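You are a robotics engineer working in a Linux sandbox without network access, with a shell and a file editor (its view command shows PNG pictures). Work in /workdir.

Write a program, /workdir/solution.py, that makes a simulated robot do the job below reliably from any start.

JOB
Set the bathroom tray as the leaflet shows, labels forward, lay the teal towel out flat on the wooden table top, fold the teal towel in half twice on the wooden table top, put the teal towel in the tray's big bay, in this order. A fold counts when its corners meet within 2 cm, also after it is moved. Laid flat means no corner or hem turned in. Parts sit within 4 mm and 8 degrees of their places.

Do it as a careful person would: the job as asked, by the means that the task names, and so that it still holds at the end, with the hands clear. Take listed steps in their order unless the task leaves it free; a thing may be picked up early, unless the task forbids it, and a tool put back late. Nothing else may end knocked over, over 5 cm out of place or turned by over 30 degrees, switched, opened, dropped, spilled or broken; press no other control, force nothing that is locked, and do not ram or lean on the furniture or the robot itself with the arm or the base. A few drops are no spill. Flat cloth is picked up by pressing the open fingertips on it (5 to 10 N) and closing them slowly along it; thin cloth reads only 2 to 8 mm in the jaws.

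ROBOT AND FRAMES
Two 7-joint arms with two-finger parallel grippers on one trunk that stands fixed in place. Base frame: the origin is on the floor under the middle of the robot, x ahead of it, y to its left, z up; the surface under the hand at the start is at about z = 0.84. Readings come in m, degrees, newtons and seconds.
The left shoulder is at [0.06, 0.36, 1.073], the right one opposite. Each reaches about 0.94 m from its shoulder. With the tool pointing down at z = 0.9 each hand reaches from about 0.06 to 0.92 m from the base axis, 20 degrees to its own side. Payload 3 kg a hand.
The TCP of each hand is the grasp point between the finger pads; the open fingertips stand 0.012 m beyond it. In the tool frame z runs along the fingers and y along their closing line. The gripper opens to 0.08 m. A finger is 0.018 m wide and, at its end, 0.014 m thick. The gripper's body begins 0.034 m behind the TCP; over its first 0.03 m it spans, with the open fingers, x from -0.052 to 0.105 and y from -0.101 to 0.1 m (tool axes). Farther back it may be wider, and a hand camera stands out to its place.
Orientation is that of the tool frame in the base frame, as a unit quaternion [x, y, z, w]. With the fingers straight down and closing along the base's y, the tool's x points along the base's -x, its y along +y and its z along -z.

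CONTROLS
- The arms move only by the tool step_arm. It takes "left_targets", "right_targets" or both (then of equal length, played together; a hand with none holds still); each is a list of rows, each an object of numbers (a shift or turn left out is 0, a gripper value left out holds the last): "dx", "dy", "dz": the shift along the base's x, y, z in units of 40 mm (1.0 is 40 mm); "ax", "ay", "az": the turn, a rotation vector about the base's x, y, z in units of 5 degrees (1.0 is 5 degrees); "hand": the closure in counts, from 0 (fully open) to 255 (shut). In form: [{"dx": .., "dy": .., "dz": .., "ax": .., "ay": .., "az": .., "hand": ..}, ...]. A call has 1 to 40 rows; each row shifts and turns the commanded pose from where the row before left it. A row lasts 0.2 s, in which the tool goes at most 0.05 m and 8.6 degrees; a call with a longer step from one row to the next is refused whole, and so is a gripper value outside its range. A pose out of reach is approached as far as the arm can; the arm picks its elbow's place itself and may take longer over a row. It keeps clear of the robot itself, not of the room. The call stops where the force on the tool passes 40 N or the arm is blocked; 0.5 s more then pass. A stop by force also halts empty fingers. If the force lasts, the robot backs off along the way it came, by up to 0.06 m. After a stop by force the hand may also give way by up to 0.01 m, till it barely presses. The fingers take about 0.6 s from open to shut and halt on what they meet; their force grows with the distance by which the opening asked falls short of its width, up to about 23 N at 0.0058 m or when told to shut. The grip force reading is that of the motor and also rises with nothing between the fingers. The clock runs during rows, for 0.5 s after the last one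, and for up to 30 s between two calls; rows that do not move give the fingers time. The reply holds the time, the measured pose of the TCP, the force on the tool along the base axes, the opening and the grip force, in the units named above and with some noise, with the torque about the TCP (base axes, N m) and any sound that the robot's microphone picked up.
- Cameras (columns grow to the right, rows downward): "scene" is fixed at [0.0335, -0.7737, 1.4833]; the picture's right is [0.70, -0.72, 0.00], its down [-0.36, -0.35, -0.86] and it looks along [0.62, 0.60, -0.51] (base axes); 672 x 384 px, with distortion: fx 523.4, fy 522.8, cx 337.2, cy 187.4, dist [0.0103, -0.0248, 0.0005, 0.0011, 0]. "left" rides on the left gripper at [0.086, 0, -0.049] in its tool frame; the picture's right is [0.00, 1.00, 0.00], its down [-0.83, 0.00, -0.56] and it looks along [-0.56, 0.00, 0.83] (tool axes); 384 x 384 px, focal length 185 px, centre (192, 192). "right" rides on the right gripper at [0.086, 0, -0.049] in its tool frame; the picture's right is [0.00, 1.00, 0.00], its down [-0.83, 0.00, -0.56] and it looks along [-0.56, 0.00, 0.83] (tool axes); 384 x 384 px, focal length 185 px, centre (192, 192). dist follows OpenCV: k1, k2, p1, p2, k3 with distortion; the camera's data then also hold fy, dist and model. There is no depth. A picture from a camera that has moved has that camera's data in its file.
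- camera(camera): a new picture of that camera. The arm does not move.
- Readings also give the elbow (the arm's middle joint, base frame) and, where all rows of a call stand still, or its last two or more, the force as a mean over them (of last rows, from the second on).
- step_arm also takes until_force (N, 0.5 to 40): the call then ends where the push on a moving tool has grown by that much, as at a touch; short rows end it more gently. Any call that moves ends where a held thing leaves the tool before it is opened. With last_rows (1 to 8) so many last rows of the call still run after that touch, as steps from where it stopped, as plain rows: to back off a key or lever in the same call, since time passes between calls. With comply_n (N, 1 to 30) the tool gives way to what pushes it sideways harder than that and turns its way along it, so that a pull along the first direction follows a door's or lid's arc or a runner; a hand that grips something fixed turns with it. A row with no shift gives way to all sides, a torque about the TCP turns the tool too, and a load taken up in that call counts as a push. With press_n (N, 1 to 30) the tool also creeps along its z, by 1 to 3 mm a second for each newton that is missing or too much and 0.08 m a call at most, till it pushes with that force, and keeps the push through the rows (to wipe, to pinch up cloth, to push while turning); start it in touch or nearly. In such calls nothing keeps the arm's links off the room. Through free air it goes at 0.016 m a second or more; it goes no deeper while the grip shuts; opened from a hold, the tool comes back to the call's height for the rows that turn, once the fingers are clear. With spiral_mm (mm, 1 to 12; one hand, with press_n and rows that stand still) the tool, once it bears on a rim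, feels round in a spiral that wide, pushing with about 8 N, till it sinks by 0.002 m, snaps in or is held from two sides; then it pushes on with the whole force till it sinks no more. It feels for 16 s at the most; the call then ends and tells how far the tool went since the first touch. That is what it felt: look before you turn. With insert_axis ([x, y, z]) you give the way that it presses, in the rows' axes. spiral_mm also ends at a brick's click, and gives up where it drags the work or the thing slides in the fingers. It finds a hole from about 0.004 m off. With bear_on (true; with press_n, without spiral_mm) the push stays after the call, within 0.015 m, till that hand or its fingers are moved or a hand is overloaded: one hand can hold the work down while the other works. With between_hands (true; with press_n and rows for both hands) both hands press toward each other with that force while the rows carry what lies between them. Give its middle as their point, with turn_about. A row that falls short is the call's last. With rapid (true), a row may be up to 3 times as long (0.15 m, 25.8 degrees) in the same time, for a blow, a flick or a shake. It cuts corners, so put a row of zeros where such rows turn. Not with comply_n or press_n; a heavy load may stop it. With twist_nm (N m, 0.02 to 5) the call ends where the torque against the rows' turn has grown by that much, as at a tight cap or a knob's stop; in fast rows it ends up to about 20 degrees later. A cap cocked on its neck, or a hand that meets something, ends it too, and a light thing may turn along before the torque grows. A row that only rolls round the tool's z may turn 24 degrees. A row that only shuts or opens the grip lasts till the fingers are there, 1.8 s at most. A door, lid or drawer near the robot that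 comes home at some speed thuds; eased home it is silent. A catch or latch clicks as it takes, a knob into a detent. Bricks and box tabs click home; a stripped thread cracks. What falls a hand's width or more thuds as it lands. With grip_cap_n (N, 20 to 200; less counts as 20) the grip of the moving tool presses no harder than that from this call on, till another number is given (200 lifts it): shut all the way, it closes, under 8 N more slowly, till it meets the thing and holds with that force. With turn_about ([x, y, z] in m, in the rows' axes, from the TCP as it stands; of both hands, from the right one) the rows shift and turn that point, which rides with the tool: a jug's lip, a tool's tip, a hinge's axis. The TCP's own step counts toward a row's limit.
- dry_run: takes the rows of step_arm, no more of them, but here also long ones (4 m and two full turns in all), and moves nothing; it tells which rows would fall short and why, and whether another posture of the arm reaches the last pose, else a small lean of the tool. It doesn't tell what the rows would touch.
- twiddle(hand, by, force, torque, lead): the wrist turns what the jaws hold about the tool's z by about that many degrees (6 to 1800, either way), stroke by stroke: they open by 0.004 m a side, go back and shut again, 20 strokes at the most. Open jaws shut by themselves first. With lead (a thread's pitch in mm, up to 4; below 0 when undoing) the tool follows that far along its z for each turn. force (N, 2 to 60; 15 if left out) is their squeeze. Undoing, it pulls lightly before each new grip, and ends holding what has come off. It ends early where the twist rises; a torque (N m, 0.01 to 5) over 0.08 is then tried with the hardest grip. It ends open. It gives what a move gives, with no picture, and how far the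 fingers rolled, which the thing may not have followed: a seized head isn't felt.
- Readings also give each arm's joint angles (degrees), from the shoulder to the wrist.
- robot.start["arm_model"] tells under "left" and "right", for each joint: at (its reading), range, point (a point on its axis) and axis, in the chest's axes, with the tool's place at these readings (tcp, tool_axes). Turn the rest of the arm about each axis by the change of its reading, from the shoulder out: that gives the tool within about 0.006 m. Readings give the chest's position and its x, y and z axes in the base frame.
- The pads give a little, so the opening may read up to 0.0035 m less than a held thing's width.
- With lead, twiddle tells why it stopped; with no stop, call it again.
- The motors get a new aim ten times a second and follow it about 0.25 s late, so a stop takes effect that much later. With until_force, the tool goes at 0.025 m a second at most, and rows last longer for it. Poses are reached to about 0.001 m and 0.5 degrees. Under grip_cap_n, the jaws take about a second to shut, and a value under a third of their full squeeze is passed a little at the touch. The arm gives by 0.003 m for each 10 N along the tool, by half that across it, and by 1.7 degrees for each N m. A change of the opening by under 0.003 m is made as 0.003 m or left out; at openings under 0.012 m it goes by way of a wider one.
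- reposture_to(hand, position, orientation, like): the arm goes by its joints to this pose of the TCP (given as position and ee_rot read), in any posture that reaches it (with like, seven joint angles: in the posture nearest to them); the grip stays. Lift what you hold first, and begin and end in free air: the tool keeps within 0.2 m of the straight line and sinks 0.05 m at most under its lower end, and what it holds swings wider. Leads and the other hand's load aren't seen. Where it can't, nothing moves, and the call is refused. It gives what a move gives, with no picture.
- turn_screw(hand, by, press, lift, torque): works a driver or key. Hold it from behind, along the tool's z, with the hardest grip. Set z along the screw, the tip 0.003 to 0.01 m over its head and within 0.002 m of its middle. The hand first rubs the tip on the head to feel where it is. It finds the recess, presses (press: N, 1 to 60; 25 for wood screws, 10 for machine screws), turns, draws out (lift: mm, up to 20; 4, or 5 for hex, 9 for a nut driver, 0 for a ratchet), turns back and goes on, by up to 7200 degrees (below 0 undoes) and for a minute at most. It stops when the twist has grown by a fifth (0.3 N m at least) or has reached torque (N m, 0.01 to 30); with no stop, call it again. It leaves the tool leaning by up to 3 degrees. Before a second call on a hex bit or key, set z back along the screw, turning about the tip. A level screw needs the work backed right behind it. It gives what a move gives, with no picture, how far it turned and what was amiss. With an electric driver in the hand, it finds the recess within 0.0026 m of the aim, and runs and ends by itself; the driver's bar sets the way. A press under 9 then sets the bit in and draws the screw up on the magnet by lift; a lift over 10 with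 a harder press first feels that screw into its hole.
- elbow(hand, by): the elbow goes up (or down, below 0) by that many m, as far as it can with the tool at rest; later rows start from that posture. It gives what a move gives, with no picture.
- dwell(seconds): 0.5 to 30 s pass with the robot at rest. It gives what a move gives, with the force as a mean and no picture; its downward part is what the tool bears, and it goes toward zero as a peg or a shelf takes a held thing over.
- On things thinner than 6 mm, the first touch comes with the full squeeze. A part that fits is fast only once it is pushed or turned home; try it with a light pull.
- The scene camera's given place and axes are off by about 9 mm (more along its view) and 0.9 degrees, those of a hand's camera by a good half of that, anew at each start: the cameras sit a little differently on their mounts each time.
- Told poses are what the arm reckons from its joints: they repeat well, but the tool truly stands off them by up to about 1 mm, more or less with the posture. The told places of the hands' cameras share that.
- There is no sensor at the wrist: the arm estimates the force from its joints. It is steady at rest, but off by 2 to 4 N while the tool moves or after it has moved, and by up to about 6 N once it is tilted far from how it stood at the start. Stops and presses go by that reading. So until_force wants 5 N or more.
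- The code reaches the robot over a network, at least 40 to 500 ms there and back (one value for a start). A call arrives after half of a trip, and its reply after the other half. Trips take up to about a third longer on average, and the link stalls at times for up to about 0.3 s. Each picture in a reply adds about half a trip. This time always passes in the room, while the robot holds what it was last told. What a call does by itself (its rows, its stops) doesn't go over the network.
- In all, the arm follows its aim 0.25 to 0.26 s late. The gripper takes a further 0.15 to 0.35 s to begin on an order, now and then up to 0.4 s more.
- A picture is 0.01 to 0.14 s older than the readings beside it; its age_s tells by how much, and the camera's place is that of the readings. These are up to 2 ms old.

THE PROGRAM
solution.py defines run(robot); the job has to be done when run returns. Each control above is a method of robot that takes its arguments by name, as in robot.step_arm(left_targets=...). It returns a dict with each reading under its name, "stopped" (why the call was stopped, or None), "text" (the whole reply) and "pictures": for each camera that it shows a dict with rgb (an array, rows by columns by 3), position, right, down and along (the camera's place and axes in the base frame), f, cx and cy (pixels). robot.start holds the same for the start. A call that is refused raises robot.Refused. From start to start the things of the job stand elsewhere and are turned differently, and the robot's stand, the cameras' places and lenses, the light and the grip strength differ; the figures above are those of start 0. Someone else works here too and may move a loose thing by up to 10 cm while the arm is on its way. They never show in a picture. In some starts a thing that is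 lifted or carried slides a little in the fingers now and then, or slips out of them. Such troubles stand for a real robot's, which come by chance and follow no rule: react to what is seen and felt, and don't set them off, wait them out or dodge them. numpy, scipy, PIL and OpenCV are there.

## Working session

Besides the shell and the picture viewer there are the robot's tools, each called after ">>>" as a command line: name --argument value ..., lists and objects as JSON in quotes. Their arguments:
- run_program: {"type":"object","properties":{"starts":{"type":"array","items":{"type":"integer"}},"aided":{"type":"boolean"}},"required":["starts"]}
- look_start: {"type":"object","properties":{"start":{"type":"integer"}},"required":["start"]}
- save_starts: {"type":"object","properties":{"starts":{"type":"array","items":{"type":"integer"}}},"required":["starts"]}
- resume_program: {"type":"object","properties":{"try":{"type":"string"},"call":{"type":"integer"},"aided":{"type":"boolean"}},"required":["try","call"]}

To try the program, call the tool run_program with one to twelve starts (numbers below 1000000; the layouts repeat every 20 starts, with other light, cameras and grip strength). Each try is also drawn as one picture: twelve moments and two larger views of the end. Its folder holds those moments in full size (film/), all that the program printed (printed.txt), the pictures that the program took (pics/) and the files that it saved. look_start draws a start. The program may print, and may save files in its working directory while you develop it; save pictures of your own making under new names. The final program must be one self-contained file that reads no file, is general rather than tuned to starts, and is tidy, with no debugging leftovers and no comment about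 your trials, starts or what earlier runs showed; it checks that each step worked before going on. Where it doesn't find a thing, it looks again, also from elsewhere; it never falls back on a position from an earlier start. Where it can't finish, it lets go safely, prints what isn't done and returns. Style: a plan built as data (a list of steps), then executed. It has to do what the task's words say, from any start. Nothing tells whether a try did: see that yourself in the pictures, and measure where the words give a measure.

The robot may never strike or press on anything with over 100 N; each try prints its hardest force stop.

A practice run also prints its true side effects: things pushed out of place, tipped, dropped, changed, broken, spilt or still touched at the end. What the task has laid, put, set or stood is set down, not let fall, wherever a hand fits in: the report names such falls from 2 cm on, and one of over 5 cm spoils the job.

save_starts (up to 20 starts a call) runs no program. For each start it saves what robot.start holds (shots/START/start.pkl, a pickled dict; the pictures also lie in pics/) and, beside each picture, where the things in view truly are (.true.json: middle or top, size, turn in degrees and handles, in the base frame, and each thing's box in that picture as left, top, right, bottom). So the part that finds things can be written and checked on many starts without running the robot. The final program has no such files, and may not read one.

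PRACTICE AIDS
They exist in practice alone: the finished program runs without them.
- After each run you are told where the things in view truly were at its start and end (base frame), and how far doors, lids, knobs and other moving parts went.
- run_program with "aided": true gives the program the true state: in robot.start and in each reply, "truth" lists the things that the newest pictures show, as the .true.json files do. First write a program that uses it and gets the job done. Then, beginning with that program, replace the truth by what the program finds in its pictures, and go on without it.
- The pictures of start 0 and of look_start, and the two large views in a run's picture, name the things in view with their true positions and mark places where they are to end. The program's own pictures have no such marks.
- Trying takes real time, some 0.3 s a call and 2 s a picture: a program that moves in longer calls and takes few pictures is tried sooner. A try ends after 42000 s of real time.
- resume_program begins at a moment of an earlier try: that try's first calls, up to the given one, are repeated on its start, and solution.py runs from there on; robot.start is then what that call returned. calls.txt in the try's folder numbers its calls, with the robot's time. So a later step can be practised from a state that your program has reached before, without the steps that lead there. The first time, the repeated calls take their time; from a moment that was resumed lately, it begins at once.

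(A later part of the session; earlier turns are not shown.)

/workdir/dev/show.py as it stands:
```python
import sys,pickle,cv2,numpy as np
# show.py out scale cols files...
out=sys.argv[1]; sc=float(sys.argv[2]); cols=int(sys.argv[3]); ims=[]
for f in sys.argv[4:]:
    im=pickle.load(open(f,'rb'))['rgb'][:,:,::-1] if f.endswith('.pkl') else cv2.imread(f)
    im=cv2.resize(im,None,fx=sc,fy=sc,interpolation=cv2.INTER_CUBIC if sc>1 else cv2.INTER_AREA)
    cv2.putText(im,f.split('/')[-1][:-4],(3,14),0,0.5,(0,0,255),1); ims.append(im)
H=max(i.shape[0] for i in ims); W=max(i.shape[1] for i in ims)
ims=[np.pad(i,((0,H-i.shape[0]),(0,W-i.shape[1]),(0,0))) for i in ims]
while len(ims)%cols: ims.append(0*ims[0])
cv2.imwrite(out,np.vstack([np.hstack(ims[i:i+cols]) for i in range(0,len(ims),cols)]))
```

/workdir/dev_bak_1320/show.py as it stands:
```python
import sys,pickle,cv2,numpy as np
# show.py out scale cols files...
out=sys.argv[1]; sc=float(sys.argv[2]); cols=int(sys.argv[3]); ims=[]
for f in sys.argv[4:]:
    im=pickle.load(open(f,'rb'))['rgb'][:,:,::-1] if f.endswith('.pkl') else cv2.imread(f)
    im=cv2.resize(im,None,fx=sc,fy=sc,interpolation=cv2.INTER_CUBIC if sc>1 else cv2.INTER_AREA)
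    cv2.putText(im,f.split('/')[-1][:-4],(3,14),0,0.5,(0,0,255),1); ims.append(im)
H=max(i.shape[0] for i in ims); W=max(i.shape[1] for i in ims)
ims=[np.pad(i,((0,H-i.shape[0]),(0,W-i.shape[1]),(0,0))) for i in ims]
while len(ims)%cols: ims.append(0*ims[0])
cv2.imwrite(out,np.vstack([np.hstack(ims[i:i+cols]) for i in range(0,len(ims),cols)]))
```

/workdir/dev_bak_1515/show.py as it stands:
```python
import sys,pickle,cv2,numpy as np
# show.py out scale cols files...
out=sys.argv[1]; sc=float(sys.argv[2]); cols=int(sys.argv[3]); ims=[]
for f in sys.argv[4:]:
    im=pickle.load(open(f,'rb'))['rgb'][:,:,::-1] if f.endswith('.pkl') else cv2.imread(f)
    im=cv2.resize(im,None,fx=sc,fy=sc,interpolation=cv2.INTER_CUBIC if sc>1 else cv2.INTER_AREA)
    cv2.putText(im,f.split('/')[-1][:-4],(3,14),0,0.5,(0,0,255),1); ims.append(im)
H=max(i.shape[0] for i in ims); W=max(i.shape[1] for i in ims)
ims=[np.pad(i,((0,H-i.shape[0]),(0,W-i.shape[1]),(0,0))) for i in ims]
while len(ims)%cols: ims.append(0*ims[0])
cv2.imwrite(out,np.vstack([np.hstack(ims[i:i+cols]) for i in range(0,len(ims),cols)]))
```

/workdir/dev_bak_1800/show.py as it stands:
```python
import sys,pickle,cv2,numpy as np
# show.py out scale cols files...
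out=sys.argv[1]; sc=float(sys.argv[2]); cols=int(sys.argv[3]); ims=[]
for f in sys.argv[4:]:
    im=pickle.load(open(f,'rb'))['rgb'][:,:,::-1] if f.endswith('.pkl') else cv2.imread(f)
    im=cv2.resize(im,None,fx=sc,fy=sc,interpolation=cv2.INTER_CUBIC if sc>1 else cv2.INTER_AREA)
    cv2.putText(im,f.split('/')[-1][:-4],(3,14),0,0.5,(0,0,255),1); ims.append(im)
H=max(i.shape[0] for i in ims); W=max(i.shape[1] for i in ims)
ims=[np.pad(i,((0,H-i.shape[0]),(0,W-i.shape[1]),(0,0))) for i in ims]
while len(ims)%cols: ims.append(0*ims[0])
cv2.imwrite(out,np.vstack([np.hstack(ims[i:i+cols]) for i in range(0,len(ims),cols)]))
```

```bash
cd /workdir; cat dev/main.py; cat dev/towel.py
```

```text
LEAFLET_ORDER = (ORANGE, GREEN, PINK, DISH, SOAP, MUG, COVER)
# A picture in which the geometry breaks down counts as a setback too.
SETBACKS = (Setback, ValueError, IndexError, cv2.error)


@dataclass
class Step:
    """A step of the job: how it is done, whether its result holds, and how the hands come free after a setback."""
    name: str
    do: Callable
    holds: Callable
    recover: Callable
    tries: int


def make_plan(setter, folder):
    return [
        Step("find the tray and its parts", setter.survey, setter.knows_all, setter.let_go, 4),
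        *(Step(f"set the {part.name}", partial(setter.set, part), partial(setter.is_seated, part), setter.recover, 5) for part in LEAFLET_ORDER),
        Step("check the tray", partial(setter.check, LEAFLET_ORDER), lambda: setter.checked, setter.recover, 4),
        Step("lay the towel flat", folder.lay_flat, folder.lies_flat, folder.let_go, 8),
        Step("fold the towel once", folder.fold_once, partial(folder.lies, STRIP), folder.let_go, 5),
        Step("fold the towel again", folder.fold_twice, partial(folder.lies, PACKET), folder.let_go, 5),
        Step("put the towel in the bay", folder.stow, folder.lies_stowed, folder.let_go, 5),
    ]


def execute(plan):
    """Does the steps in order and returns those that are left undone.

    After a setback it goes on from the last step whose result still holds."""
    index, shaken = 0, False
    while index < len(plan):
        try:
            if shaken:
                plan[index].recover()
                index, shaken = next((k + 1 for k in range(index, -1, -1) if plan[k].holds()), 0), False
                continue
            plan[index].do()
            if not plan[index].holds():
                raise Setback("it did not come out right")
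            print(f"done: {plan[index].name}")
            index += 1
        except SETBACKS as setback:
            print(f"setback: {plan[index].name}: {setback}")
            plan[index].tries -= 1
            shaken = True
            if plan[index].tries <= 0:
                break
    return plan[index:]


def run(robot):
    arms = Arms(robot)
    eyes = Eyes(arms)
    setter = TraySetter(arms, eyes)
    undone = execute(make_plan(setter, TowelFolder(arms, eyes, setter)))
    for finish in (*(step.recover for step in undone[:1]), setter.park):
        try:
            finish()
        except SETBACKS as setback:
            print(f"setback while clearing the hands: {setback}")
    print("not done: " + ", ".join(step.name for step in undone) if undone else "the job is done")


# The towel when it lies flat, folded once, folded twice and in the bay.
FLAT = Shape(TOWEL_LENGTH, TOWEL_WIDTH, 0.004, 0.022)
STRIP = Shape(0.413, 0.144, 0.011, 0.019)
PACKET = Shape(0.203, 0.146, 0.016, 0.017)
STOWED = Shape(0.204, 0.145, 0.02, 0.026)
SHOULDER_ROOM = 0.28
# How far from the middle of the far hem the first fold ends, along that hem and short of it. It leaves the upper layer
# a little gathered, because that layer gains on the lower one in the second fold.
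FIRST_FOLD_ENDS = {"left": (0.1435, 0.0385), "right": (0.1565, 0.0335)}
# How much farther a hand lays its corner for each degree that it has come to lean.
LEAN_THROW = 0.0003
# The ways of the hands: how far along, and how high over the table.
DRAG_ARC = ((0.04, 0.395), (0.13, 0.375), (0.20, 0.335), (0.28, 0.27), (0.33, 0.21))
LAY_ARC = ((-0.036, 0.3), (-0.036, 0.225), (0.055, 0.222), (0.125, 0.2), (0.195, 0.155), (0.25, 0.09), (0.28, 0.027))
# The same, by shares of the whole way.
FIRST_FOLD_ARC = ((0.1, 0.06), (0.45, 0.135), (0.6, 0.13), (0.9, 0.06), (1.0, 0.03))
SECOND_FOLD_ARC = ((0.08, 0.06), (0.42, 0.17), (0.6, 0.165), (0.9, 0.08), (1.0, 0.045))
# The ways with the folded towel: how far toward its fold, and how high.
LIFT_ARC = ((0.01, 0.06), (0.03, 0.1), (0.1, 0.18), (0.13, 0.26))
STOW_ARC = ((0.22, 0.25), (0.22, 0.18), (0.15, 0.16), (0.1, 0.11), (0.06, 0.055), (0.04, 0.034), (0.0, 0.032))
# It is drawn this far past the bay's middle, and swings this far in behind the hand.
STOW_LEAD, STOW_SWING = 0.008, 0.01


@dataclass(frozen=True)
class Bite:
    """How the fingers take so many layers of the towel at a hem."""
    depth: float  # of the inner finger from the hem
    gap: float  # of the outer finger from the hem
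    step: float  # how much higher the inner finger stands
    skim: int  # for how many eighths of its stroke the outer finger stays down on the table
    press: float
    thinnest: float  # the least opening at which they hold all the layers


ONE_LAYER = Bite(0.038, 0.012, 0.0, 0, 8.0, 0.0022)
TWO_LAYERS = Bite(0.047, 0.007, 0.007, 4, 11.0, 0.0068)
FOUR_LAYERS = Bite(0.07, 0.004, 0.0178, 3, 18.0, 0.0118)


@dataclass
class Pinch:
    """Where the open fingers are pressed on the cloth, which may lie higher by the doubt. A ploughing pinch keeps its inner finger still."""
    pose: np.ndarray
    opening: float
    plough: np.ndarray = None
    bite: Bite = ONE_LAYER
    doubt: float = 0.0

    def rows(self, share):
        """The rows in which the fingers come to bear and shut, from this share of their opening on.

        The lower one skims the table till it has reached the cloth."""
        steps = 4 if self.plough is None else 8
        stroke, slope, rows = self.opening / steps, abs(tool_axes(self.pose)[2, 1]), [{}] * (1 + round(self.doubt / 0.002))
        for k in range(min(round((1.0 - share) * steps) + 1, steps), steps + 1):
            shift = np.array([0.0, 0.0, -slope / 2]) if self.plough is None else self.plough / 2 - (0.0, 0.0, slope * (k <= self.bite.skim))
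            rows.append(Arms.row(self.pose, shifted(self.pose, *(shift * stroke))) | {"hand": counts(self.opening - k * stroke)})
        return [*rows, {}, {}]


@dataclass
class Grasp:
    """How both hands take the towel: their pinches and the corners by which these are aimed."""
    pinches: dict
    tips: dict
    twist: float = 0.0  # of the left hand against the line between the tips
    short: bool = False  # whether that line is a short hem

    def is_like(self, other):
        return other is not None and all(np.linalg.norm(self.pinches[hand].pose[:2] - other.pinches[hand].pose[:2]) < 0.06 for hand in HANDS)


def on_table(p, opening):
    """The pose at which the open fingertips stand about this place, the lower one just over the table."""
    across, closing, along = tool_axes(p).T
    depth = FINGERTIP * abs(along[2]) + 0.009 * abs(across[2]) + (opening / 2 + 0.01) * abs(closing[2])
    return shifted(p, *(-FINGERTIP * along[:2]), TABLE + 0.0032 + depth - p[2])


def crowds(hand, p):
    """Whether the wrist comes close to the other arm's shoulder at this pose."""
    return np.linalg.norm((backed(p, 0.207)[:3] - SHOULDER[other_than(hand)])[:2]) < SHOULDER_ROOM


def eased(hand, p, along):
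    """The pose, brought in reach; where the arm would be cramped by its own shoulder, it leans along this line."""
    p, toward = p.copy(), along * np.sign(along @ (SHOULDER[hand] - p[:3])[:2])
    for _ in range(18):
        if wrist_distance(hand, p) < WRIST_NEAR + 0.022:
            p[4:] += toward
    return in_reach(hand, p)


def corner_pinch(hand, corner, sense, yaw, lean=0.0):
    """A pinch across the hem that runs ahead of the corner (sense 1) or behind it (-1), at about this yaw."""
    along = corner.ahead if sense > 0 else corner.behind
    narrow = np.clip(corner.ahead @ corner.behind, 0.0, 0.5)
    xy = corner.xy + (0.026 + 0.02 * narrow) * along + (0.013 - 0.005 * narrow) * sense * left_of(along)
    p = pose(xy, TABLE + 0.02, yaw + wrap(heading(along) - yaw, 180.0), lean * along)
    for _ in range(12):
        if crowds(hand, in_reach(hand, p)):
            p[4:] -= along * np.sign(along[0])
    return Pinch(on_table(eased(hand, p, along), 0.047), 0.047)


def top_pinch(hand, xy, yaw):
    """A pinch with both fingers on the cloth, which takes only its top layer."""
    return Pinch(on_table(in_reach(hand, pose(xy, TABLE + 0.02, yaw)), 0.04), 0.04, doubt=0.02)


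def hem_pinch(hand, hem, inward, yaw, bite):
    """A pinch with one finger on the table outside the hem and the other on top of the layers."""
    opening = bite.depth + bite.gap
    tilt = math.degrees(math.asin(bite.step / (opening + 0.014)))
    p = pose(hem + inward * (bite.depth - bite.gap) / 2, TABLE + 0.02, yaw, inward * tilt)
    p = on_table(eased(hand, p, left_of(inward)), opening)
    closing = tool_axes(p)[:, 1]
    return Pinch(p, opening, closing * np.sign(closing[:2] @ inward), bite)


def hem_grasp(left, right, sense, short):
    """The grasp on the corners of a hem. The left hand pinches across the long hem, which it holds to the end, if it can do so upright."""
    direction, twist = heading(right.xy - left.xy), 90.0 * short
    pinches = {"left": corner_pinch("left", left, -sense if short else sense, direction + twist),
               "right": corner_pinch("right", right, -sense, direction + 180.0, 18.0 * short)}
    if short and abs(tool_axes(pinches["left"].pose)[2, 1]) > 0.1:
        pinches["left"], twist = corner_pinch("left", left, sense, direction, 18.0), 0.0
    return Grasp(pinches, {"left": left.xy, "right": right.xy}, twist, short)


def fold_grasp(left, right):
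    """The grasp on the near hem of the flat towel, a little inside its corners."""
    along, tips = unit(right - left), {"left": left, "right": right}
    return Grasp({hand: hem_pinch(hand, tip + SIDE[hand] * 0.05 * along, left_of(along), heading(along) + 180.0 * (hand == "right"), ONE_LAYER)
                  for hand, tip in tips.items()}, tips)


def top_grasp(cloth, left, right):
    """The grasp on the top layer just inside any two tips."""
    direction = heading(right.xy - left.xy)
    return Grasp({"left": top_pinch("left", cloth.spot_near(left.xy), direction),
                  "right": top_pinch("right", cloth.spot_near(right.xy), direction + 180.0)}, {})


def arc(hand, start, end, shape):
    """Poses from one to the other at the heights of the shape."""
    return [in_reach(hand, pose(p, TABLE + z, p[3], p[4:])) for p, z in ((start + (end - start) * t, z) for t, z in shape)]


class TowelFolder:
    """Lays the towel out beside the tray, with its long side across the robot, folds it and puts it in the bay."""

    def __init__(self, arms, eyes, setter):
        self.arms, self.eyes, self.setter = arms, eyes, setter
        self.front = None
        self.view = None
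        self.twists = {}
        self.last_grasp = self.lowest_tip = None
        self.misses = self.tows = 0

    # Seeing

    @property
    def side(self):
        """The y of the tray's side that faces the towel."""
        return placed(solid((TRAY_OUTLINE, 0.0)), self.setter.tray)[:, 1].min()

    def cloth(self, shape=FLAT):
        """The towel in the newest view from above, taken to be as high as this shape."""
        x = self.setter.tray[0]
        return Cloth(self.view, Chart((x - 0.3, self.side - 0.75), (x + 0.28, self.side + 0.22), 0.0015), TABLE + shape.height)

    def look(self, over=None):
        """Clears the hands and looks down on the towel, from other places too till all of it is in sight."""
        x, self.view = self.setter.tray[0], None
        over = np.array([x + 0.06, self.side - 0.24]) if over is None else over
        for _ in range(3):
            self.rise()
            at = (min(over[0] + 0.044, x + 0.17), over[1])
            self.arms.travel({"left": REST["left"], "right": in_reach("right", pose(at, 1.16, 0.0, LOOK_DOWN))}, opening=0.08, rest=1)
            self.view = self.eyes.look("right")
            cloth = self.cloth()
            if cloth.is_whole:
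                break
            over = np.array([cloth.outline[:, 0].max() - 0.07, cloth.middle[1]])
        if self.front is None:
            self.front = cloth.table_front()

    def close_look(self, hand, xy, radius):
        return Cloth(self.eyes.look(hand), Chart(xy - radius - 0.06, xy + radius + 0.06, 0.001), TABLE + FLAT.height)

    def is_over_table(self, xy, margin=0.005):
        """Whether the place is on the table's bare front part, at least the margin away from the tray."""
        return self.front + 0.008 < xy[0] < self.front + 0.35 and xy[1] < self.side - margin

    def tips(self, shape):
        """The towel's corners: near left, near right, far right and far left."""
        return np.array([corner.xy for corner in self.cloth(shape).quad()])

    def lies(self, shape):
        return self.view is not None and self.cloth(shape).has_shape(shape) and all(map(self.is_over_table, self.tips(shape)))

    def lies_flat(self):
        """Whether the towel lies flat, and where the hands can get at its corners to fold it."""
        if not self.lies(FLAT):
            return False
        near_left, near_right, _, far_left = self.tips(FLAT)
        return (np.linalg.norm(far_left - SHOULDER["left"][:2]) < 0.94 and far_left[1] < self.side - 0.025
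                and abs(heading(near_right - near_left) + 90.0) < 20.0 and self.allows(fold_grasp(near_left, near_right)))

    def lies_stowed(self):
        if self.view is None:
            return False
        bay, cloth = placed(solid((BAY_OUTLINE, 0.0)), self.setter.tray)[:, :2], self.cloth(STOWED)
        return cloth.has_shape(STOWED) and min(depth_inside(bay, xy) for xy in cloth.outline) > -0.009

    def off_tray(self, pinch):
        """The pose of the pinch, shifted if its fingers would graze the tray's side."""
        across, closing, _ = np.abs(tool_axes(pinch.pose)[1])
        over = pinch.pose[1] + closing * (pinch.opening / 2 + 0.024) + across * 0.011 - self.side
        return shifted(pinch.pose, dy=-over) if 0.0 < over < 0.02 else pinch.pose

    def has_room(self, hand, pinch):
        """Whether the hand can get to this pinch without meeting the table, the tray or the leaflet behind the towel."""
        p, table = self.off_tray(pinch), block((self.front + 0.5, self.side, TABLE - 0.1, 0.0), (1.0, 2.0, 0.1))
        leaflet = block((self.front + 0.53, self.side - 0.385, TABLE, 0.0), (0.2, 0.44, 0.11))
        return (p[0] > self.front + 0.015 and np.linalg.norm(p[4:]) < 36.0 and reachable(hand, p) and pose_clearance(p, HAND_BODY, [table]) > 0.003
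                and pose_clearance(p, hand_points(pinch.opening), [leaflet, *self.setter.blocks()]) > 0.002)

    def allows(self, grasp):
        return all(self.has_room(hand, pinch) for hand, pinch in grasp.pinches.items())

    # Handling

    def rise(self, hands=HANDS):
        low = {hand: self.arms.pose(hand) for hand in hands if self.arms.pose(hand)[2] < 0.99}
        if low:
            self.arms.move({hand: in_reach(hand, shifted(p, max(0.3 - p[0], 0.0), 0.0, 1.02 - p[2])) for hand, p in low.items()})

    def hover(self, pinches):
        """Brings the open hands over their pinches."""
        ways = {hand: [in_reach(hand, shifted(pinch.pose, dz=z)) for z in (0.17, 0.06)] for hand, pinch in pinches.items()}
        self.arms.travel(ways, opening=next(iter(pinches.values())).opening, rest=1)
< truncated lines 312-336 >
....arms.move({hand: [shifted(start, dz=0.025), start] for hand, start in starts.items()}, step=0.025)
        try:
            self.arms.play({hand: pinch.rows(1.0) for hand, pinch in pinches.items()}, press_n=bite.press)
        except Setback:
            # A hard spot under the closing fingers, or a pleat that slips between them, ends the call early.
            share = min(self.arms.width(hand) / pinch.opening for hand, pinch in pinches.items())
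            if share > 0.5:
                self.arms.play({hand: pinch.rows(share) for hand, pinch in pinches.items()}, press_n=0.7 * bite.press)
            else:
                self.arms.grip(pinches, (0.0, 0.0))
        self.check_held(pinches, bite.thinnest)

    def check_held(self, hands, thinnest):
        for hand in hands:
            if not thinnest <= self.arms.width(hand) <= 0.03:
                raise Setback(f"the {hand} hand does not hold the towel as it should")

    def carry(self, ways, bite=ONE_LAYER, step=0.03):
        """Moves the hands with the towel, which thins a little in the fingers as it hangs."""
        for _ in range(3):
            self.arms.move(ways, step=step)
            self.check_held(ways, 0.8 * bite.thinnest)
            misses = np.max([[self.arms.miss(hand, p)[0] for p in way] for hand, way in ways.items()], 0)
            if misses[-1] <= 0.015:
                return
            for hand in ways:
                self.arms.call("elbow", hand=hand, by=0.1)
            ways = {hand: way[np.argmin(misses):] for hand, way in ways.items()}
        raise Setback("the hands fell short with the towel")

    def release(self, goals, opening):
        """Opens the hands on their way to these poses, so that they stroke the cloth toward its hem and not back from it."""
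        ways = {hand: np.linspace(self.arms.pose(hand), goal, 7) for hand, goal in goals.items()}
        self.arms.grip(goals, max(*map(self.arms.width, goals), 0.006) + 0.006)
        self.arms.play({hand: [Arms.row(a, b) | {"hand": counts(opening * share)} for a, b, share in zip(way, way[1:], (0.5, 0.7, 0.9, 1, 1, 1))]
                        for hand, way in ways.items()})

    def span(self, xy, z, direction, length, inward=0.0, back=0.0):
        """The poses in which the hands hold a hem that runs from the left one, at xy, in this direction."""
        along = towards(direction)
        return tuple(in_reach(hand, pose(xy + along * length * (hand == "right"), z, direction + self.twists[hand],
                                         SIDE[hand] * inward * along - (back, 0.0))) for hand in HANDS)

    def carry_hem(self, spans, step=0.03):
        self.carry(dict(zip(HANDS, zip(*spans))), step=step)

    def hem_in_hand(self):
        """The direction and the distance from the left hand to the right one."""
        reach = (self.arms.pose("right") - self.arms.pose("left"))[:2]
        return heading(reach), np.linalg.norm(reach)

    # Laying flat

    def grasps(self, by_hems):
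        """The grasps that the hands have room for: those on hems first, if they are wanted, then those on any two tips far apart."""
        cloth = self.cloth()
        is_open = cloth.area > 0.7 * TOWEL_LENGTH * TOWEL_WIDTH
        pairs = [(flaw, *order) for flaw, first, second in cloth.tip_pairs() for order in ((first, second, 1), (second, first, -1))
                 if self.is_over_table(first.xy, -0.01) and self.is_over_table(second.xy, -0.01)]
        hems, others = [], []
        for flaw, left, right, sense in pairs:
            direction, chord = heading(right.xy - left.xy), np.linalg.norm(right.xy - left.xy)
            short = chord < TOWEL_WIDTH + 0.025
            if by_hems and flaw < 3.9 and chord > 0.235 and -140.0 < direction < 10.0 and (short or is_open):
                hems.append(hem_grasp(left, right, sense, short))
            if chord > 0.29 and abs(direction + 90.0) < 45.0:
                others.append((flaw / 2 + abs(chord - 0.405) / 0.02, len(others), top_grasp(cloth, left, right)))
        return filter(self.allows, (*hems, *(other[-1] for other in sorted(others))))

    def take(self, grasp):
        for hand in HANDS:
            self.arms.straighten(hand, ELBOW_OUT)
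        if crowds("left", grasp.pinches["left"].pose):
            self.arms.travel({"right": in_reach("right", shifted(grasp.pinches["right"].pose, dz=0.17))}, rest=1)
            self.arms.straighten("right", ELBOW_WIDE)
        self.twists = {"left": grasp.twist, "right": 180.0}
        self.aim(grasp.pinches, grasp.tips)
        self.pinch(grasp.pinches)

    def take_corner(self, expected):
        """The right hand looks for a corner near this place and pinches it, while the left one keeps its hold; tells at which yaw."""
        for radius in (0.09, 0.11, 0.13):
            try:
                self.arms.travel({"right": pose(expected - (0.0, 0.09), 1.05, 45.0)}, opening=0.08, rest=1)
                corners = self.close_look("right", expected, radius).corners()
                for corner, (sense, yaw) in itertools.product(corners, ((1, 0.0), (-1, 90.0))):
                    pinch = corner_pinch("right", corner, sense, yaw)
                    if np.linalg.norm(corner.xy - expected) < radius and self.has_room("right", pinch):
                        self.aim({"right": pinch}, {"right": corner.xy})
                        self.pinch({"right": pinch})
                        return yaw
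            except Setback:
                self.arms.grip(["right"], 0.05)
                self.arms.move({"right": shifted(self.arms.pose("right"), dz=0.06)})
        raise Setback("the towel's far corner could not be taken")

    def drag_open(self):
        """With a short hem in the hands: draws the towel out toward the robot and gives the right hand its far left corner."""
        gathered = 0.022 * (self.twists["left"] != 0.0)
        y = self.side - 0.08 - gathered
        far = min(self.front + 0.36, SHOULDER["left"][0] + math.sqrt(0.88 ** 2 - (y - SHOULDER["left"][1]) ** 2))
        length = TOWEL_WIDTH - 0.057 - gathered / 3

        def at(back, z, direction=-88.0):
            return self.span(np.array([far - back, y]), TABLE + z, direction, length, 15.0)

        direction, held = self.hem_in_hand()
        lifted = self.span(self.arms.pose("left")[:2] + 0.03 * left_of(towards(direction)), 1.0, direction, held, 18.0)
        self.carry_hem([lifted, at(0.12, 0.44, -75.0), at(0.03, 0.44, -85.0)], step=0.04)
        self.carry_hem([at(0.0, 0.43)], step=0.008)
        backs, heights = np.transpose(DRAG_ARC)
        last = far - max(self.front + 0.03, 0.315)
        brush = [at(back, np.interp(back, backs, heights)) for back in (*backs[backs < last - 0.01], last)]
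        self.carry_hem([*brush, at(last, 0.05)])
        self.arms.grip(["right"], 0.05)
        self.arms.move({"left": pose((max(far - 0.41, 0.2), y + 0.02), TABLE + 0.025, self.arms.pose("left")[3], (0.0, -15.0)),
                        "right": shifted(self.arms.pose("right"), 0.02, -0.02, 0.06)})
        self.twists = {"left": self.twists["left"] - 90.0, "right": self.take_corner(np.array([far - 0.09, y + 0.03 + gathered]))}

    def hang_and_lay(self):
        """With a long hem in the hands: hangs the towel over the table's front, draws the hem taut and lays it away."""
        left, right = self.arms.pose("left"), self.arms.pose("right")
        direction, held = self.hem_in_hand()
        hang = np.array([self.front + 0.008, self.side - 0.058])

        def at(x, z, length):
            return self.span(hang + (x, 0.0), TABLE + z, -90.0, length, back=max(0.343 - hang[0] - x, 0.0) * 320)

        if direction > -45.0:
            yaw, ahead = self.twists["right"], shifted(left, max(0.28 - left[0], 0.0), 0.0, 0.02)
            lift = [(left, pose(right[:2] - (0.0, 0.03), 0.98, yaw - 10.0)), (ahead, pose(ahead[:2] + min(held, 0.28) * towards(-45.0), 1.05, yaw - 45.0))]
        else:
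            lift = [self.span(np.array([max(left[0] - 0.03, 0.35), left[1]]), 1.0, max(direction, -90.0), min(held, 0.33))]
        turning = self.span(np.array([max(hang[0], 0.36), hang[1]]), 1.18, -70.0, min(held, 0.29))
        self.carry_hem([*lift, turning, at(0.0, 0.34, min(held, 0.30))], step=0.045)
        self.arms.touch({"right": at(0.0, 0.34, 0.38)[1]}, 7, step=0.01)
        length = self.hem_in_hand()[1] - 0.008
        self.carry_hem([at(x, z, length) for x, z in LAY_ARC])
        beyond = {hand: in_reach(hand, shifted(self.arms.pose(hand), 0.04, SIDE[hand] * 0.01)) for hand in HANDS}
        self.release({hand: shifted(on_table(p, 0.04), dz=0.004) for hand, p in beyond.items()}, 0.04)

    def tow(self):
        """Where no two tips can be taken: draws the towel along the table by one, so that it falls open another way."""
        cloth = self.cloth()
        tips = sorted((corner.xy for corner in cloth.corners()), key=lambda xy: xy[1] - xy[0] / 2)
        spots = [cloth.spot_near((np.clip(x, self.front + 0.04, self.front + 0.32), y)) for x, y in (*tips, cloth.middle)]
        pinches = [pinch for xy in spots if self.has_room("right", pinch := top_pinch("right", xy, 90.0))]
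        if not pinches:
            raise Setback("the towel lies where it cannot be taken")
        pinch, self.tows = {"right": pinches[self.tows % len(pinches)]}, self.tows + 1
        self.hover(pinch)
        self.pinch(pinch)
        self.trail("right")

    def trail(self, hand):
        """Lifts the tip that the hand holds, trails the towel across the table from it and lets go."""
        here = self.arms.pose(hand)
        ends = [(0.16, 0.03), (0.14, 0.46)] if hand == "right" else [(0.3, 0.22), (0.05, 0.05)]
        start, end = (pose((self.front + x, self.side - y), 0.0, here[3]) for x, y in ends)
        way = arc(hand, start, end, ((0.0, 0.44), (0.35, 0.36), (0.75, 0.2), (1.0, 0.03)))
        self.arms.move({hand: [shifted(here, max(0.3 - here[0], 0.0), 0.0, 0.03), *way]}, step=0.03)
        self.arms.grip([hand], 0.05)

    def lay_flat(self):
        """Lifts the towel and lays it out till it is flat. After misses in a row, or a grasp that did not help, it is taken in other ways."""
        for _ in range(6):
            if self.view is None:
                self.look()
            if self.lies_flat():
                self.tows = 0
                return
            grasps = self.grasps(by_hems=self.misses % 4 < 2) if self.misses % 4 < 3 else ()
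            grasp = next((grasp for grasp in grasps if not grasp.is_like(self.last_grasp)), None)
            self.misses += 1
            if grasp:
                self.take(grasp)
                if grasp.short:
                    self.drag_open()
                self.hang_and_lay()
            else:
                self.tow()
            self.misses, self.last_grasp = 0, grasp
            self.look()

    # Folding

    def fold_once(self):
        """Both hands take the near corners over to the far ones."""
        near_left, near_right, far_right, far_left = self.tips(FLAT)
        grasp, along, middle = fold_grasp(near_left, near_right), unit(far_right - far_left), (far_left + far_right) / 2
        self.aim(grasp.pinches, grasp.tips)
        self.pinch(grasp.pinches)
        ways = {}
        for hand, (aside, short) in FIRST_FOLD_ENDS.items():
            start, end = self.arms.pose(hand), middle - SIDE[hand] * aside * along - short * left_of(along)
            *way, last = arc(hand, start, pose(end, 0.0, start[3], start[4:]), FIRST_FOLD_ARC)
            ways[hand] = [*way, shifted(on_table(last, 0.05), *(LEAN_THROW * (start - last)[4:]), 0.0148)]
        self.carry(ways)
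        self.arms.grip(HANDS, 0.05)
        self.lowest_tip = far_right
        self.look(middle - 0.034 * left_of(along))

    def fold_twice(self):
        """The right hand takes the strip's left end over to its right end."""
        near_left, _, far_right, far_left = self.tips(STRIP)
        along = unit(far_right - far_left)
        # The upper layer hides the lower one's corner; unless the towel has moved, that is where it was before the first fold.
        if self.lowest_tip is not None and np.linalg.norm(self.lowest_tip - far_right) < 0.015:
            far_right = self.lowest_tip
        self.take_end(far_left, far_left + 0.05 * unit(near_left - far_left), along, TWO_LAYERS)
        start = self.arms.pose("right")
        end = pose(far_right - 0.0472 * along - 0.0408 * left_of(along), 0.0, start[3])
        self.carry({"right": arc("right", start, end, SECOND_FOLD_ARC)}, TWO_LAYERS)
        self.arms.grip(["right"], 0.06)
        # The open fingers pass on over the end, so that it cannot stay rolled back.
        self.arms.move({"right": shifted(self.arms.pose("right"), *(0.07 * along))}, step=0.014)
        self.look(end[:2] - 0.04 * along)

    def stow(self):
        """Lifts the folded towel by its open end and draws it over the tray's rim into the bay, which pulls all its layers taut."""
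        near_left, near_right, far_right, far_left = tips = self.tips(PACKET)
        inward, across = unit(near_left + far_left - near_right - far_right), unit(near_right - far_right)
        hems, cloth = [far_right + distance * across for distance in (0.052, 0.06, 0.07)], self.cloth(PACKET)
        hem = next((xy for xy in hems if cloth.is_bare(xy - 0.022 * inward, 0.012)), hems[-1])
        hem = self.take_end(far_right, hem, inward, FOUR_LAYERS)
        start, bay = self.arms.pose("right"), self.setter.on_tray((*BAY_OUTLINE.mean(0), TRAY_FLOOR, 180.0))
        turn = wrap(bay[3] - heading(inward))
        end = bay[:2] + turned(hem + (FOUR_LAYERS.depth - STOW_LEAD) * inward + STOW_SWING * across - tips.mean(0), turn)
        lift = [pose(start[:2] + back * inward, TABLE + z, start[3]) for back, z in LIFT_ARC]
        lay = [pose(end + back * towards(bay[3]), bay[2] + z, start[3] + turn) for back, z in STOW_ARC]
        self.arms.move({"right": lift[0]}, step=0.03)
        if self.arms.width("right") < FOUR_LAYERS.thinnest:
            self.release({"right": pose(start[:2] - 0.036 * inward, TABLE + 0.038, start[3])}, 0.05)
            raise Setback("a layer slipped from the fingers")
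        self.carry({"right": lift[1:] + lay[:1]}, FOUR_LAYERS)
        self.carry({"right": lay[1:]}, FOUR_LAYERS, step=0.015)
        self.release({"right": shifted(lay[-1], *(-0.036 * towards(bay[3])))}, 0.05)
        self.look(bay[:2])

    def let_go(self):
        """After a setback: sets down on the table what the hands still hold of the towel, and looks at it."""
        holding = [hand for hand in HANDS if 0.0015 < self.arms.width(hand) < 0.025]
        if any(self.arms.pose(hand)[2] > TABLE + 0.07 or self.arms.pose(hand)[0] < self.front for hand in holding):
            hand, other = holding[-1], other_than(holding[-1])
            self.arms.grip([other], 0.05)
            self.rise([other])
            self.setter.go(other, REST[other], 0.05)
            self.trail(hand)
        self.arms.grip(HANDS, 0.06)
        self.look()
```

```bash
cd /workdir; cmp solution.py dev/final_066.py && echo same; python3 dev/show.py v/a.png 1.5 3 runs/066_start2010/pics/{203_left,210_left,301_left,303_left,306_left,382_right}.png
```

```text
same
```

View /workdir/v/a.png

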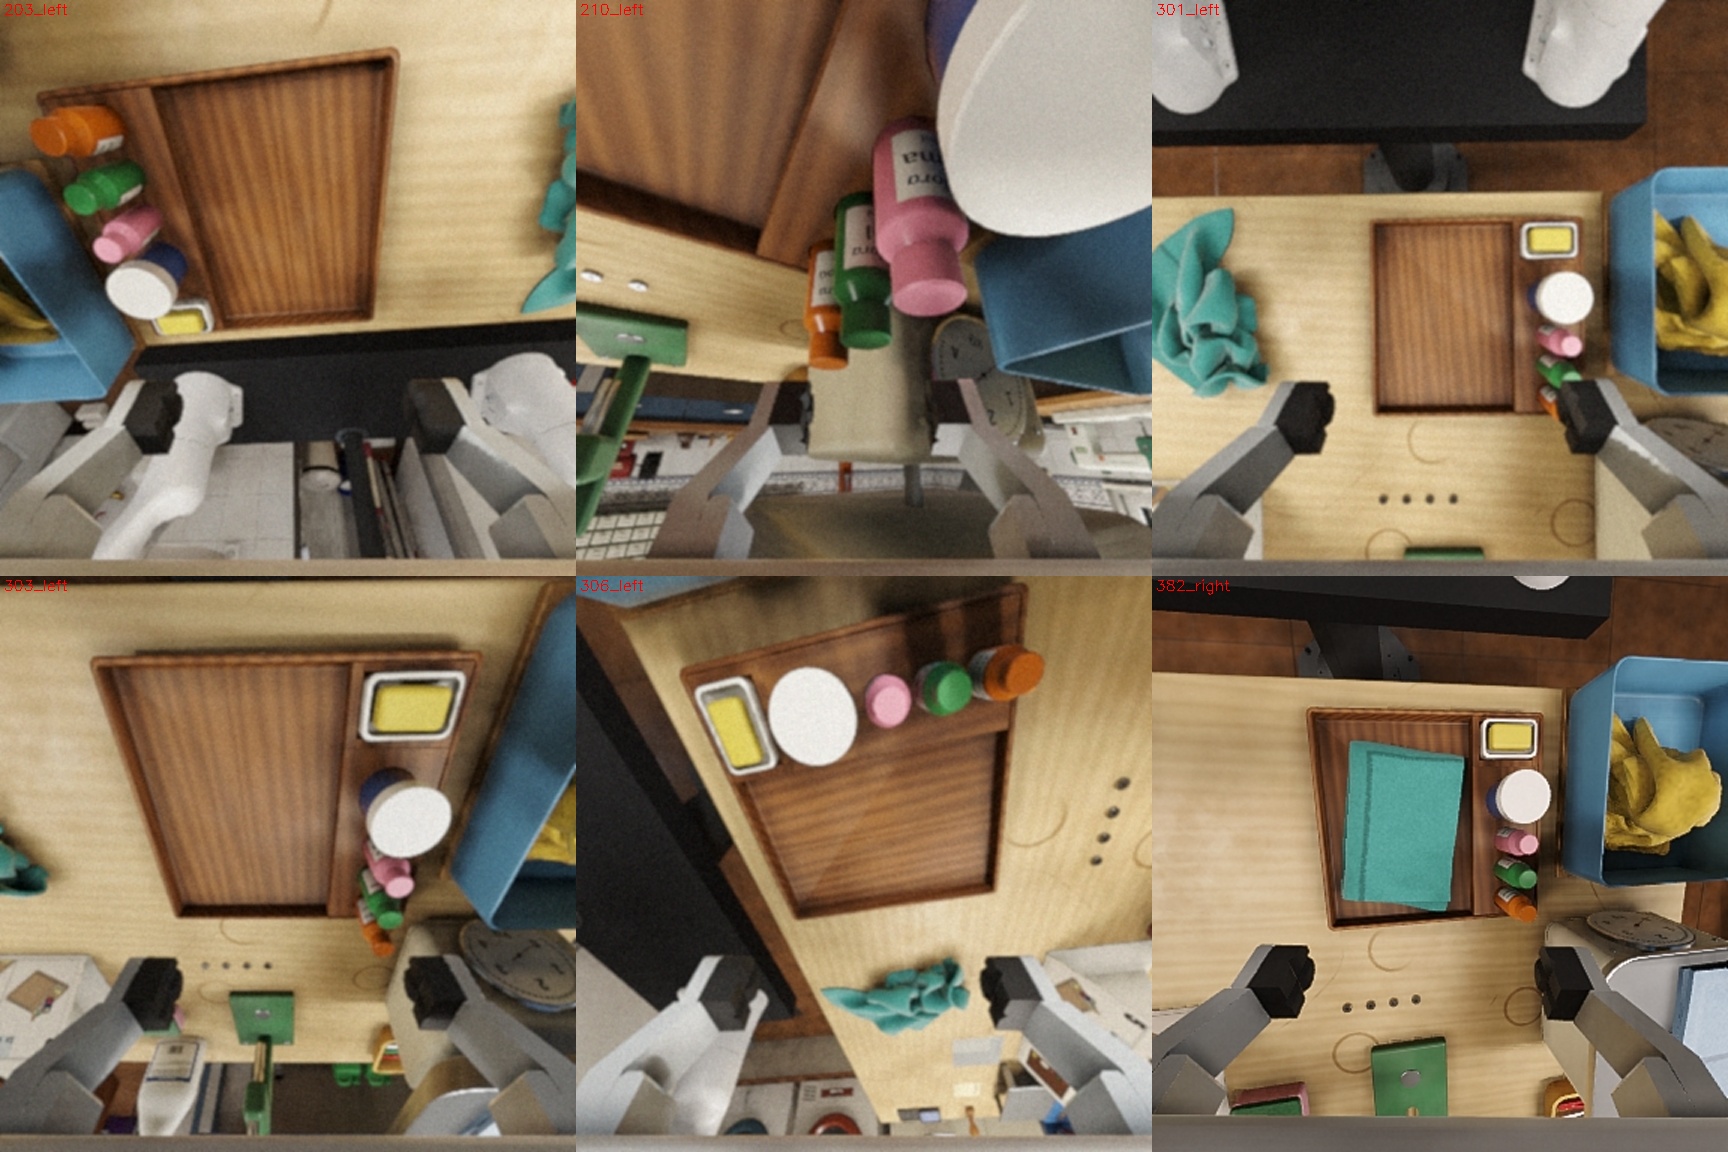

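```bash
cd /workdir; cat dev/st.py; python3 dev/st.py 63; python3 dev/st.py 62; cat dev/st1.py; cat dev/tv.py
```

```text
import re,glob,sys,numpy as np
for f in sorted(sum([glob.glob('/workdir/runs/0%s*/log.txt'%a) for a in sys.argv[1:]],[])):
    globals().pop('O',0); st=None; last=None; ws=[]; hem=""
    for l in open(f):
        if l.strip().isupper() and l[0]!=' ' and len(l.split())==1: st=l.strip(); ws=[]; hem=''
        elif l.startswith('  held'): ws.append(l.split()[1])
        elif ' hem ' in l: hem=l.split()[-1]
        elif ' look t' in l:
            C=[[int(x) for x in m.split()] for m in re.findall(r'\(([-\d ]+)\)',l)]
            if len(C)!=4: continue
            C=np.array([c+[843]*(3-len(c)) for c in C],float)
            if st=='SMOOTH': ws=['','']
            if st in('FOLD_TWICE','STOW','SMOOTH') and last is not None and ws:
                if st=='FOLD_TWICE':
                    L=np.argsort(-last[:,1]); a,b=sorted(L[:2],key=lambda k:last[k,2]); c,d=sorted(L[2:],key=lambda k:last[k,2]); O=[c,d,b,a]; pre='%3d %3d'%tuple((last[b]-last[a])[[1,0]]*[-1,1])
                elif st=='STOW' and 'O' not in dir(): O=list(np.argsort(last[:,2]))
                def rel(C):
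                    u=np.array([0,-1.]) if st=='FOLD_TWICE' else np.array([1.,0]); v=np.array([-u[1],u[0]]); D=C[O]-C[O[0]]
                    return 'u %3d %3d %3d v %3d %3d %3d z %2d'%(*(D[1:,:2]@u),*(D[1:,:2]@v),D[:,2].max())+' max %2d'%max(np.linalg.norm((p-q)[:2]) for p in C for q in C)
                print(f.split('/')[-2][1:].replace('_start',':'),st[:4],ws[0],ws[-1],hem,'|',pre if st=='FOLD_TWICE' else '','|',rel(C))
            last=C; st=None
63:1120 FOLD 0.0082 0.0066 -3 |  12   3 | u   0   0 -13 v   6  11  10 z 23 max 16
63:1120 STOW 0.0164 0.014 -6 |  | u   3  12  -6 v   0   1   5 z 17 max 18
63:1121 FOLD 0.0078 0.0067 -0 |  13   5 | u   0   3  -9 v   3   4   3 z 17 max 12
63:1121 STOW 0.0151 0.0134 -4 |  | u   1  11  -4 v   1   1   0 z 18 max 15
63:1125 FOLD 0.0084 0.007 -1 |  12   6 | u   0   1 -11 v   7   9   7 z 17 max 13
63:1125 STOW 0.0185 0.0137 -3 |  | u   2  12   0 v   4   3   2 z 17 max 12
63:1127 FOLD 0.0088 0.0078 -0 |   9  -1 | u   0   1 -12 v   4   5   5 z 24 max 13
63:1127 STOW 0.0168 0.0139 -5 |  | u   1  12  -4 v   1  -2   4 z 19 max 17
63:1128 FOLD 0.008 0.0066 -0 |  12   5 | u  -6   2 -13 v  11   8   8 z 17 max 15
63:1128 STOW 0.0143 0.0126 -5 |  | u  -2   9  -8 v   6   0   2 z 17 max 17
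63:1129 FOLD 0.0137 0.0133 -3 |   6   4 | u  -3  -5 -15 v   7   9   5 z 23 max 15
63:1129 STOW 0.0137 0.0126 -4 |  | u   2   0  -4 v  -1   2   0 z 17 max  6
63:1130 FOLD 0.0078 0.0073 -9 |  16   2 | u   1  -2 -14 v   6   4   8 z 21 max 16
63:1130 STOW 0.0146 0.0128 -2 |  | u  12  12   5 v   3   5   5 z 16 max 13
63:1136 FOLD 0.008 0.007 -2 |  14   2 | u  -2   0 -10 v   3   4   4 z 20 max 10
63:1136 STOW 0.015 0.0133 -6 |  | u   3  13   0 v   0  -2  -2 z 18 max 13
63:1147 FOLD 0.0104 0.008 -2 |  12   4 | u   2   0  -8 v   3   5   2 z 20 max 10
63:1147 STOW 0.0191 0.0138 -3 |  | u  13  13  12 v  -4   0  -6 z 16 max 13
63:1167 FOLD 0.0105 0.0076 -4 |  11   1 | u   1   3 -11 v   2   1  -1 z 20 max 14
63:1167 STOW 0.0148 0.0134 -4 |  | u   8  10  -3 v -16 -11 -10 z 18 max 17
62:1081 FOLD 0.0087 0.0072 -4 |  10   5 | u   1   4  -9 v   5   5   3 z 18 max 13
62:1081 STOW 0.0167 0.0141 -3 |  | u   7  15   2 v   0   0  -2 z 17 max 15
62:1086 FOLD 0.0103 0.0073 -3 |   8   1 | u  -4   0 -15 v   5   6   6 z 20 max 16
62:1086 STOW 0.0143 0.0128 -5 |  | u   7  12  -5 v  -5  -1   2 z 17 max 17
62:1087 FOLD 0.0076 0.0068 -1 |  15   5 | u  -6 -15 -20 v   7  13  10 z 19 max 22
62:1087 STOW 0.0129 0.0118 -9 |  | u   0  -7  -7 v   5  15  10 z 17 max 16
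62:1088 FOLD 0.0082 0.0075 -1 |  16   8 | u  -3  -2 -16 v   6   7   4 z 22 max 16
62:1088 STOW 0.015 0.0133 -3 |  | u  -1  12  -3 v   2   1   2 z 21 max 15
62:1091 FOLD 0.0087 0.0071 -3 |  11   1 | u  -1  -4 -18 v   5   2   4 z 17 max 18
62:1091 STOW 0.0161 0.0129 -5 |  | u  13  11   1 v   4   2   1 z 19 max 13
62:1093 FOLD 0.0088 0.007 -0 |  12   3 | u  -5  -7 -21 v   8   7   8 z 17 max 22
62:1093 STOW 0.0187 0.0142 -4 |  | u   3   1  -8 v   1   2   1 z 17 max 11
62:1094 FOLD 0.01 0.0072 -2 |  11   4 | u  -5  -8 -21 v   8   7   6 z 17 max 21
62:1094 STOW 0.0148 0.0136 -3 |  | u   5  10  -4 v   6   5   3 z 20 max 14
62:1097 FOLD 0.008 0.007 -2 |  12   4 | u   7   4  -8 v -13  -5  -8 z 17 max 15
62:1097 STOW 0.015 0.0123 -5 |  | u  16  16  13 v -18  -9 -14 z 16 max 24
62:1098 FOLD 0.0084 0.007 -3 |  13   5 | u   3   4  -8 v   4   5   3 z 17 max 12
62:1098 STOW 0.0161 0.0144 -6 |  | u   2  11  -2 v   6   4   3 z 17 max 13
62:1114 FOLD 0.0086 0.0073 -3 |  12   4 | u  -5 -11 -20 v   8  10   7 z 17 max 21
62:1114 STOW 0.015 0.0123 -5 |  | u   3   0  -3 v   7  12   7 z 19 max 12
62:1116 FOLD 0.0069 0.0062 -1 |  15   4 | u  -3  -4 -16 v   1   4   3 z 19 max 16
62:1116 STOW 0.015 0.0133 -7 |  | u   6   9  -7 v  -3  -2   0 z 18 max 16
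import re,glob,sys,numpy as np
for f in sorted(sum([glob.glob('/workdir/runs/0%s*/log.txt'%a) for a in sys.argv[1:]],[])):
    st=None; last=None; L=list(open(f)); Q=None; tips=[]; pin=None; ws=[]
    for i,l in enumerate(L):
        if l.strip().isupper() and l[0]!=' ' and len(l.split())==1: st=l.strip(); tips=[]; ws=[]
        elif ' tip ' in l: tips.append(l.split('tip')[1].strip())
        elif l.startswith('  held'): ws.append('/'.join('%.1f'%(1e3*float(x)) for x in l.split()[1:3] if x[0]=='0'))
        elif l.startswith('  pinch'): pin=[[int(x) for x in m.split(',')] for m in re.findall(r'\[([-\d, ]+)\]',l)]
        elif ' look t' in l:
            C=[[int(x) for x in m.split()] for m in re.findall(r'\(([-\d ]+)\)',l)]
            if len(C)!=4: continue
            C=np.array([c+[843]*(3-len(c)) for c in C],float)
            Qn=np.array([[int(x) for x in m.split()] for m in re.findall(r'\(([-\d ]+)\)',L[i+1])[:4]],float)
            if st=='FOLD_ONCE' and last is not None:
                o=np.argsort(last[:,0]); NL,NR=sorted(o[:2],key=lambda k:-last[k,1]); FL,FR=sorted(o[2:],key=lambda k:-last[k,1])
                d=lambda X,a,b: np.linalg.norm((X[a]-X[b])[:2])
                print(f.split('/')[-2][1:].replace('_start',':'),'flat n %d f %d l %d r %d'%(d(last,NL,NR),d(last,FL,FR),d(last,NL,FL),d(last,NR,FR)),'seen n %d f %d'%(d(Q,0,1),d(Q,2,3)),'z',*(last[[NL,NR,FR,FL],2]-840).astype(int),'| strip n %d f %d'%(d(C,NL,NR),d(C,FL,FR)),'lead',int(C[FL,1]-C[NL,1]),int(C[FR,1]-C[NR,1]),'dx',int(C[NL,0]-C[FL,0]),int(C[NR,0]-C[FR,0]),'z',*(C[[NL,NR],2]-840).astype(int),'mv',*(C[[FL,FR],:2]-last[[FL,FR],:2]).astype(int),'lean',*[p[4:] for p in pin],ws[0])
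            last=C; Q=Qn; st=None
"""tv.py half cols run:start:n,n[@x,y] ... -> v/a.png: top-down crops round the towel with the true corners"""
import sys,pickle,cv2,numpy as np
half=float(sys.argv[1]); N=440; ims=[]
for a in sys.argv[3:]:
    r,s,ns=a.split(':')
    for n in ns.split(','):
        import glob
        p=pickle.load(open(glob.glob('/workdir/runs/0%s_*start%s*/p%03d.pkl'%(r,s,int(n)))[0],'rb')); t=p['truth']['teal towel']; C=np.array(t['own_corners']); c=np.array(t['centre'][:2])
        from scipy.spatial.transform import Rotation as R
        A=np.array([p['right'],p['down'],p['along']]).T; o=np.array(p['position'])+A@p['mount'][:3]; A=A@R.from_rotvec(p['mount'][3:]).as_matrix()
        g=np.linspace(half,-half,N); P=np.stack([*np.meshgrid(c[0]+g,c[1]+g,indexing='ij'),np.full((N,N),.855)],-1); L=(P-o)@A; uv=np.float32(191.5+p['f']*L[...,:2]/L[...,2:])
        im=cv2.remap(p['rgb'][:,:,::-1].copy(),uv[...,0],uv[...,1],cv2.INTER_CUBIC); im=np.uint8(np.clip(im*1.25,0,255))
        for k,q in zip(('0','1','A','B'),C):
            q=o+(q-o)*(.855-o[2])/(q[2]-o[2]); u=tuple(int(x) for x in ((half-(q[:2]-c))/2/half*N)[::-1]); cv2.circle(im,u,2,(0,0,255),-1); cv2.putText(im,k,(u[0]+3,u[1]-3),0,.4,(0,0,255),1)
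        cv2.putText(im,'%s p%s'%(s,n),(3,12),0,.45,(0,255,255),1); ims.append(im)
c=int(sys.argv[2]); ims+=[0*ims[0]]*(-len(ims)%c); cv2.imwrite('/workdir/v/a.png',np.vstack([np.hstack(ims[i:i+c]) for i in range(0,len(ims),c)]))
```

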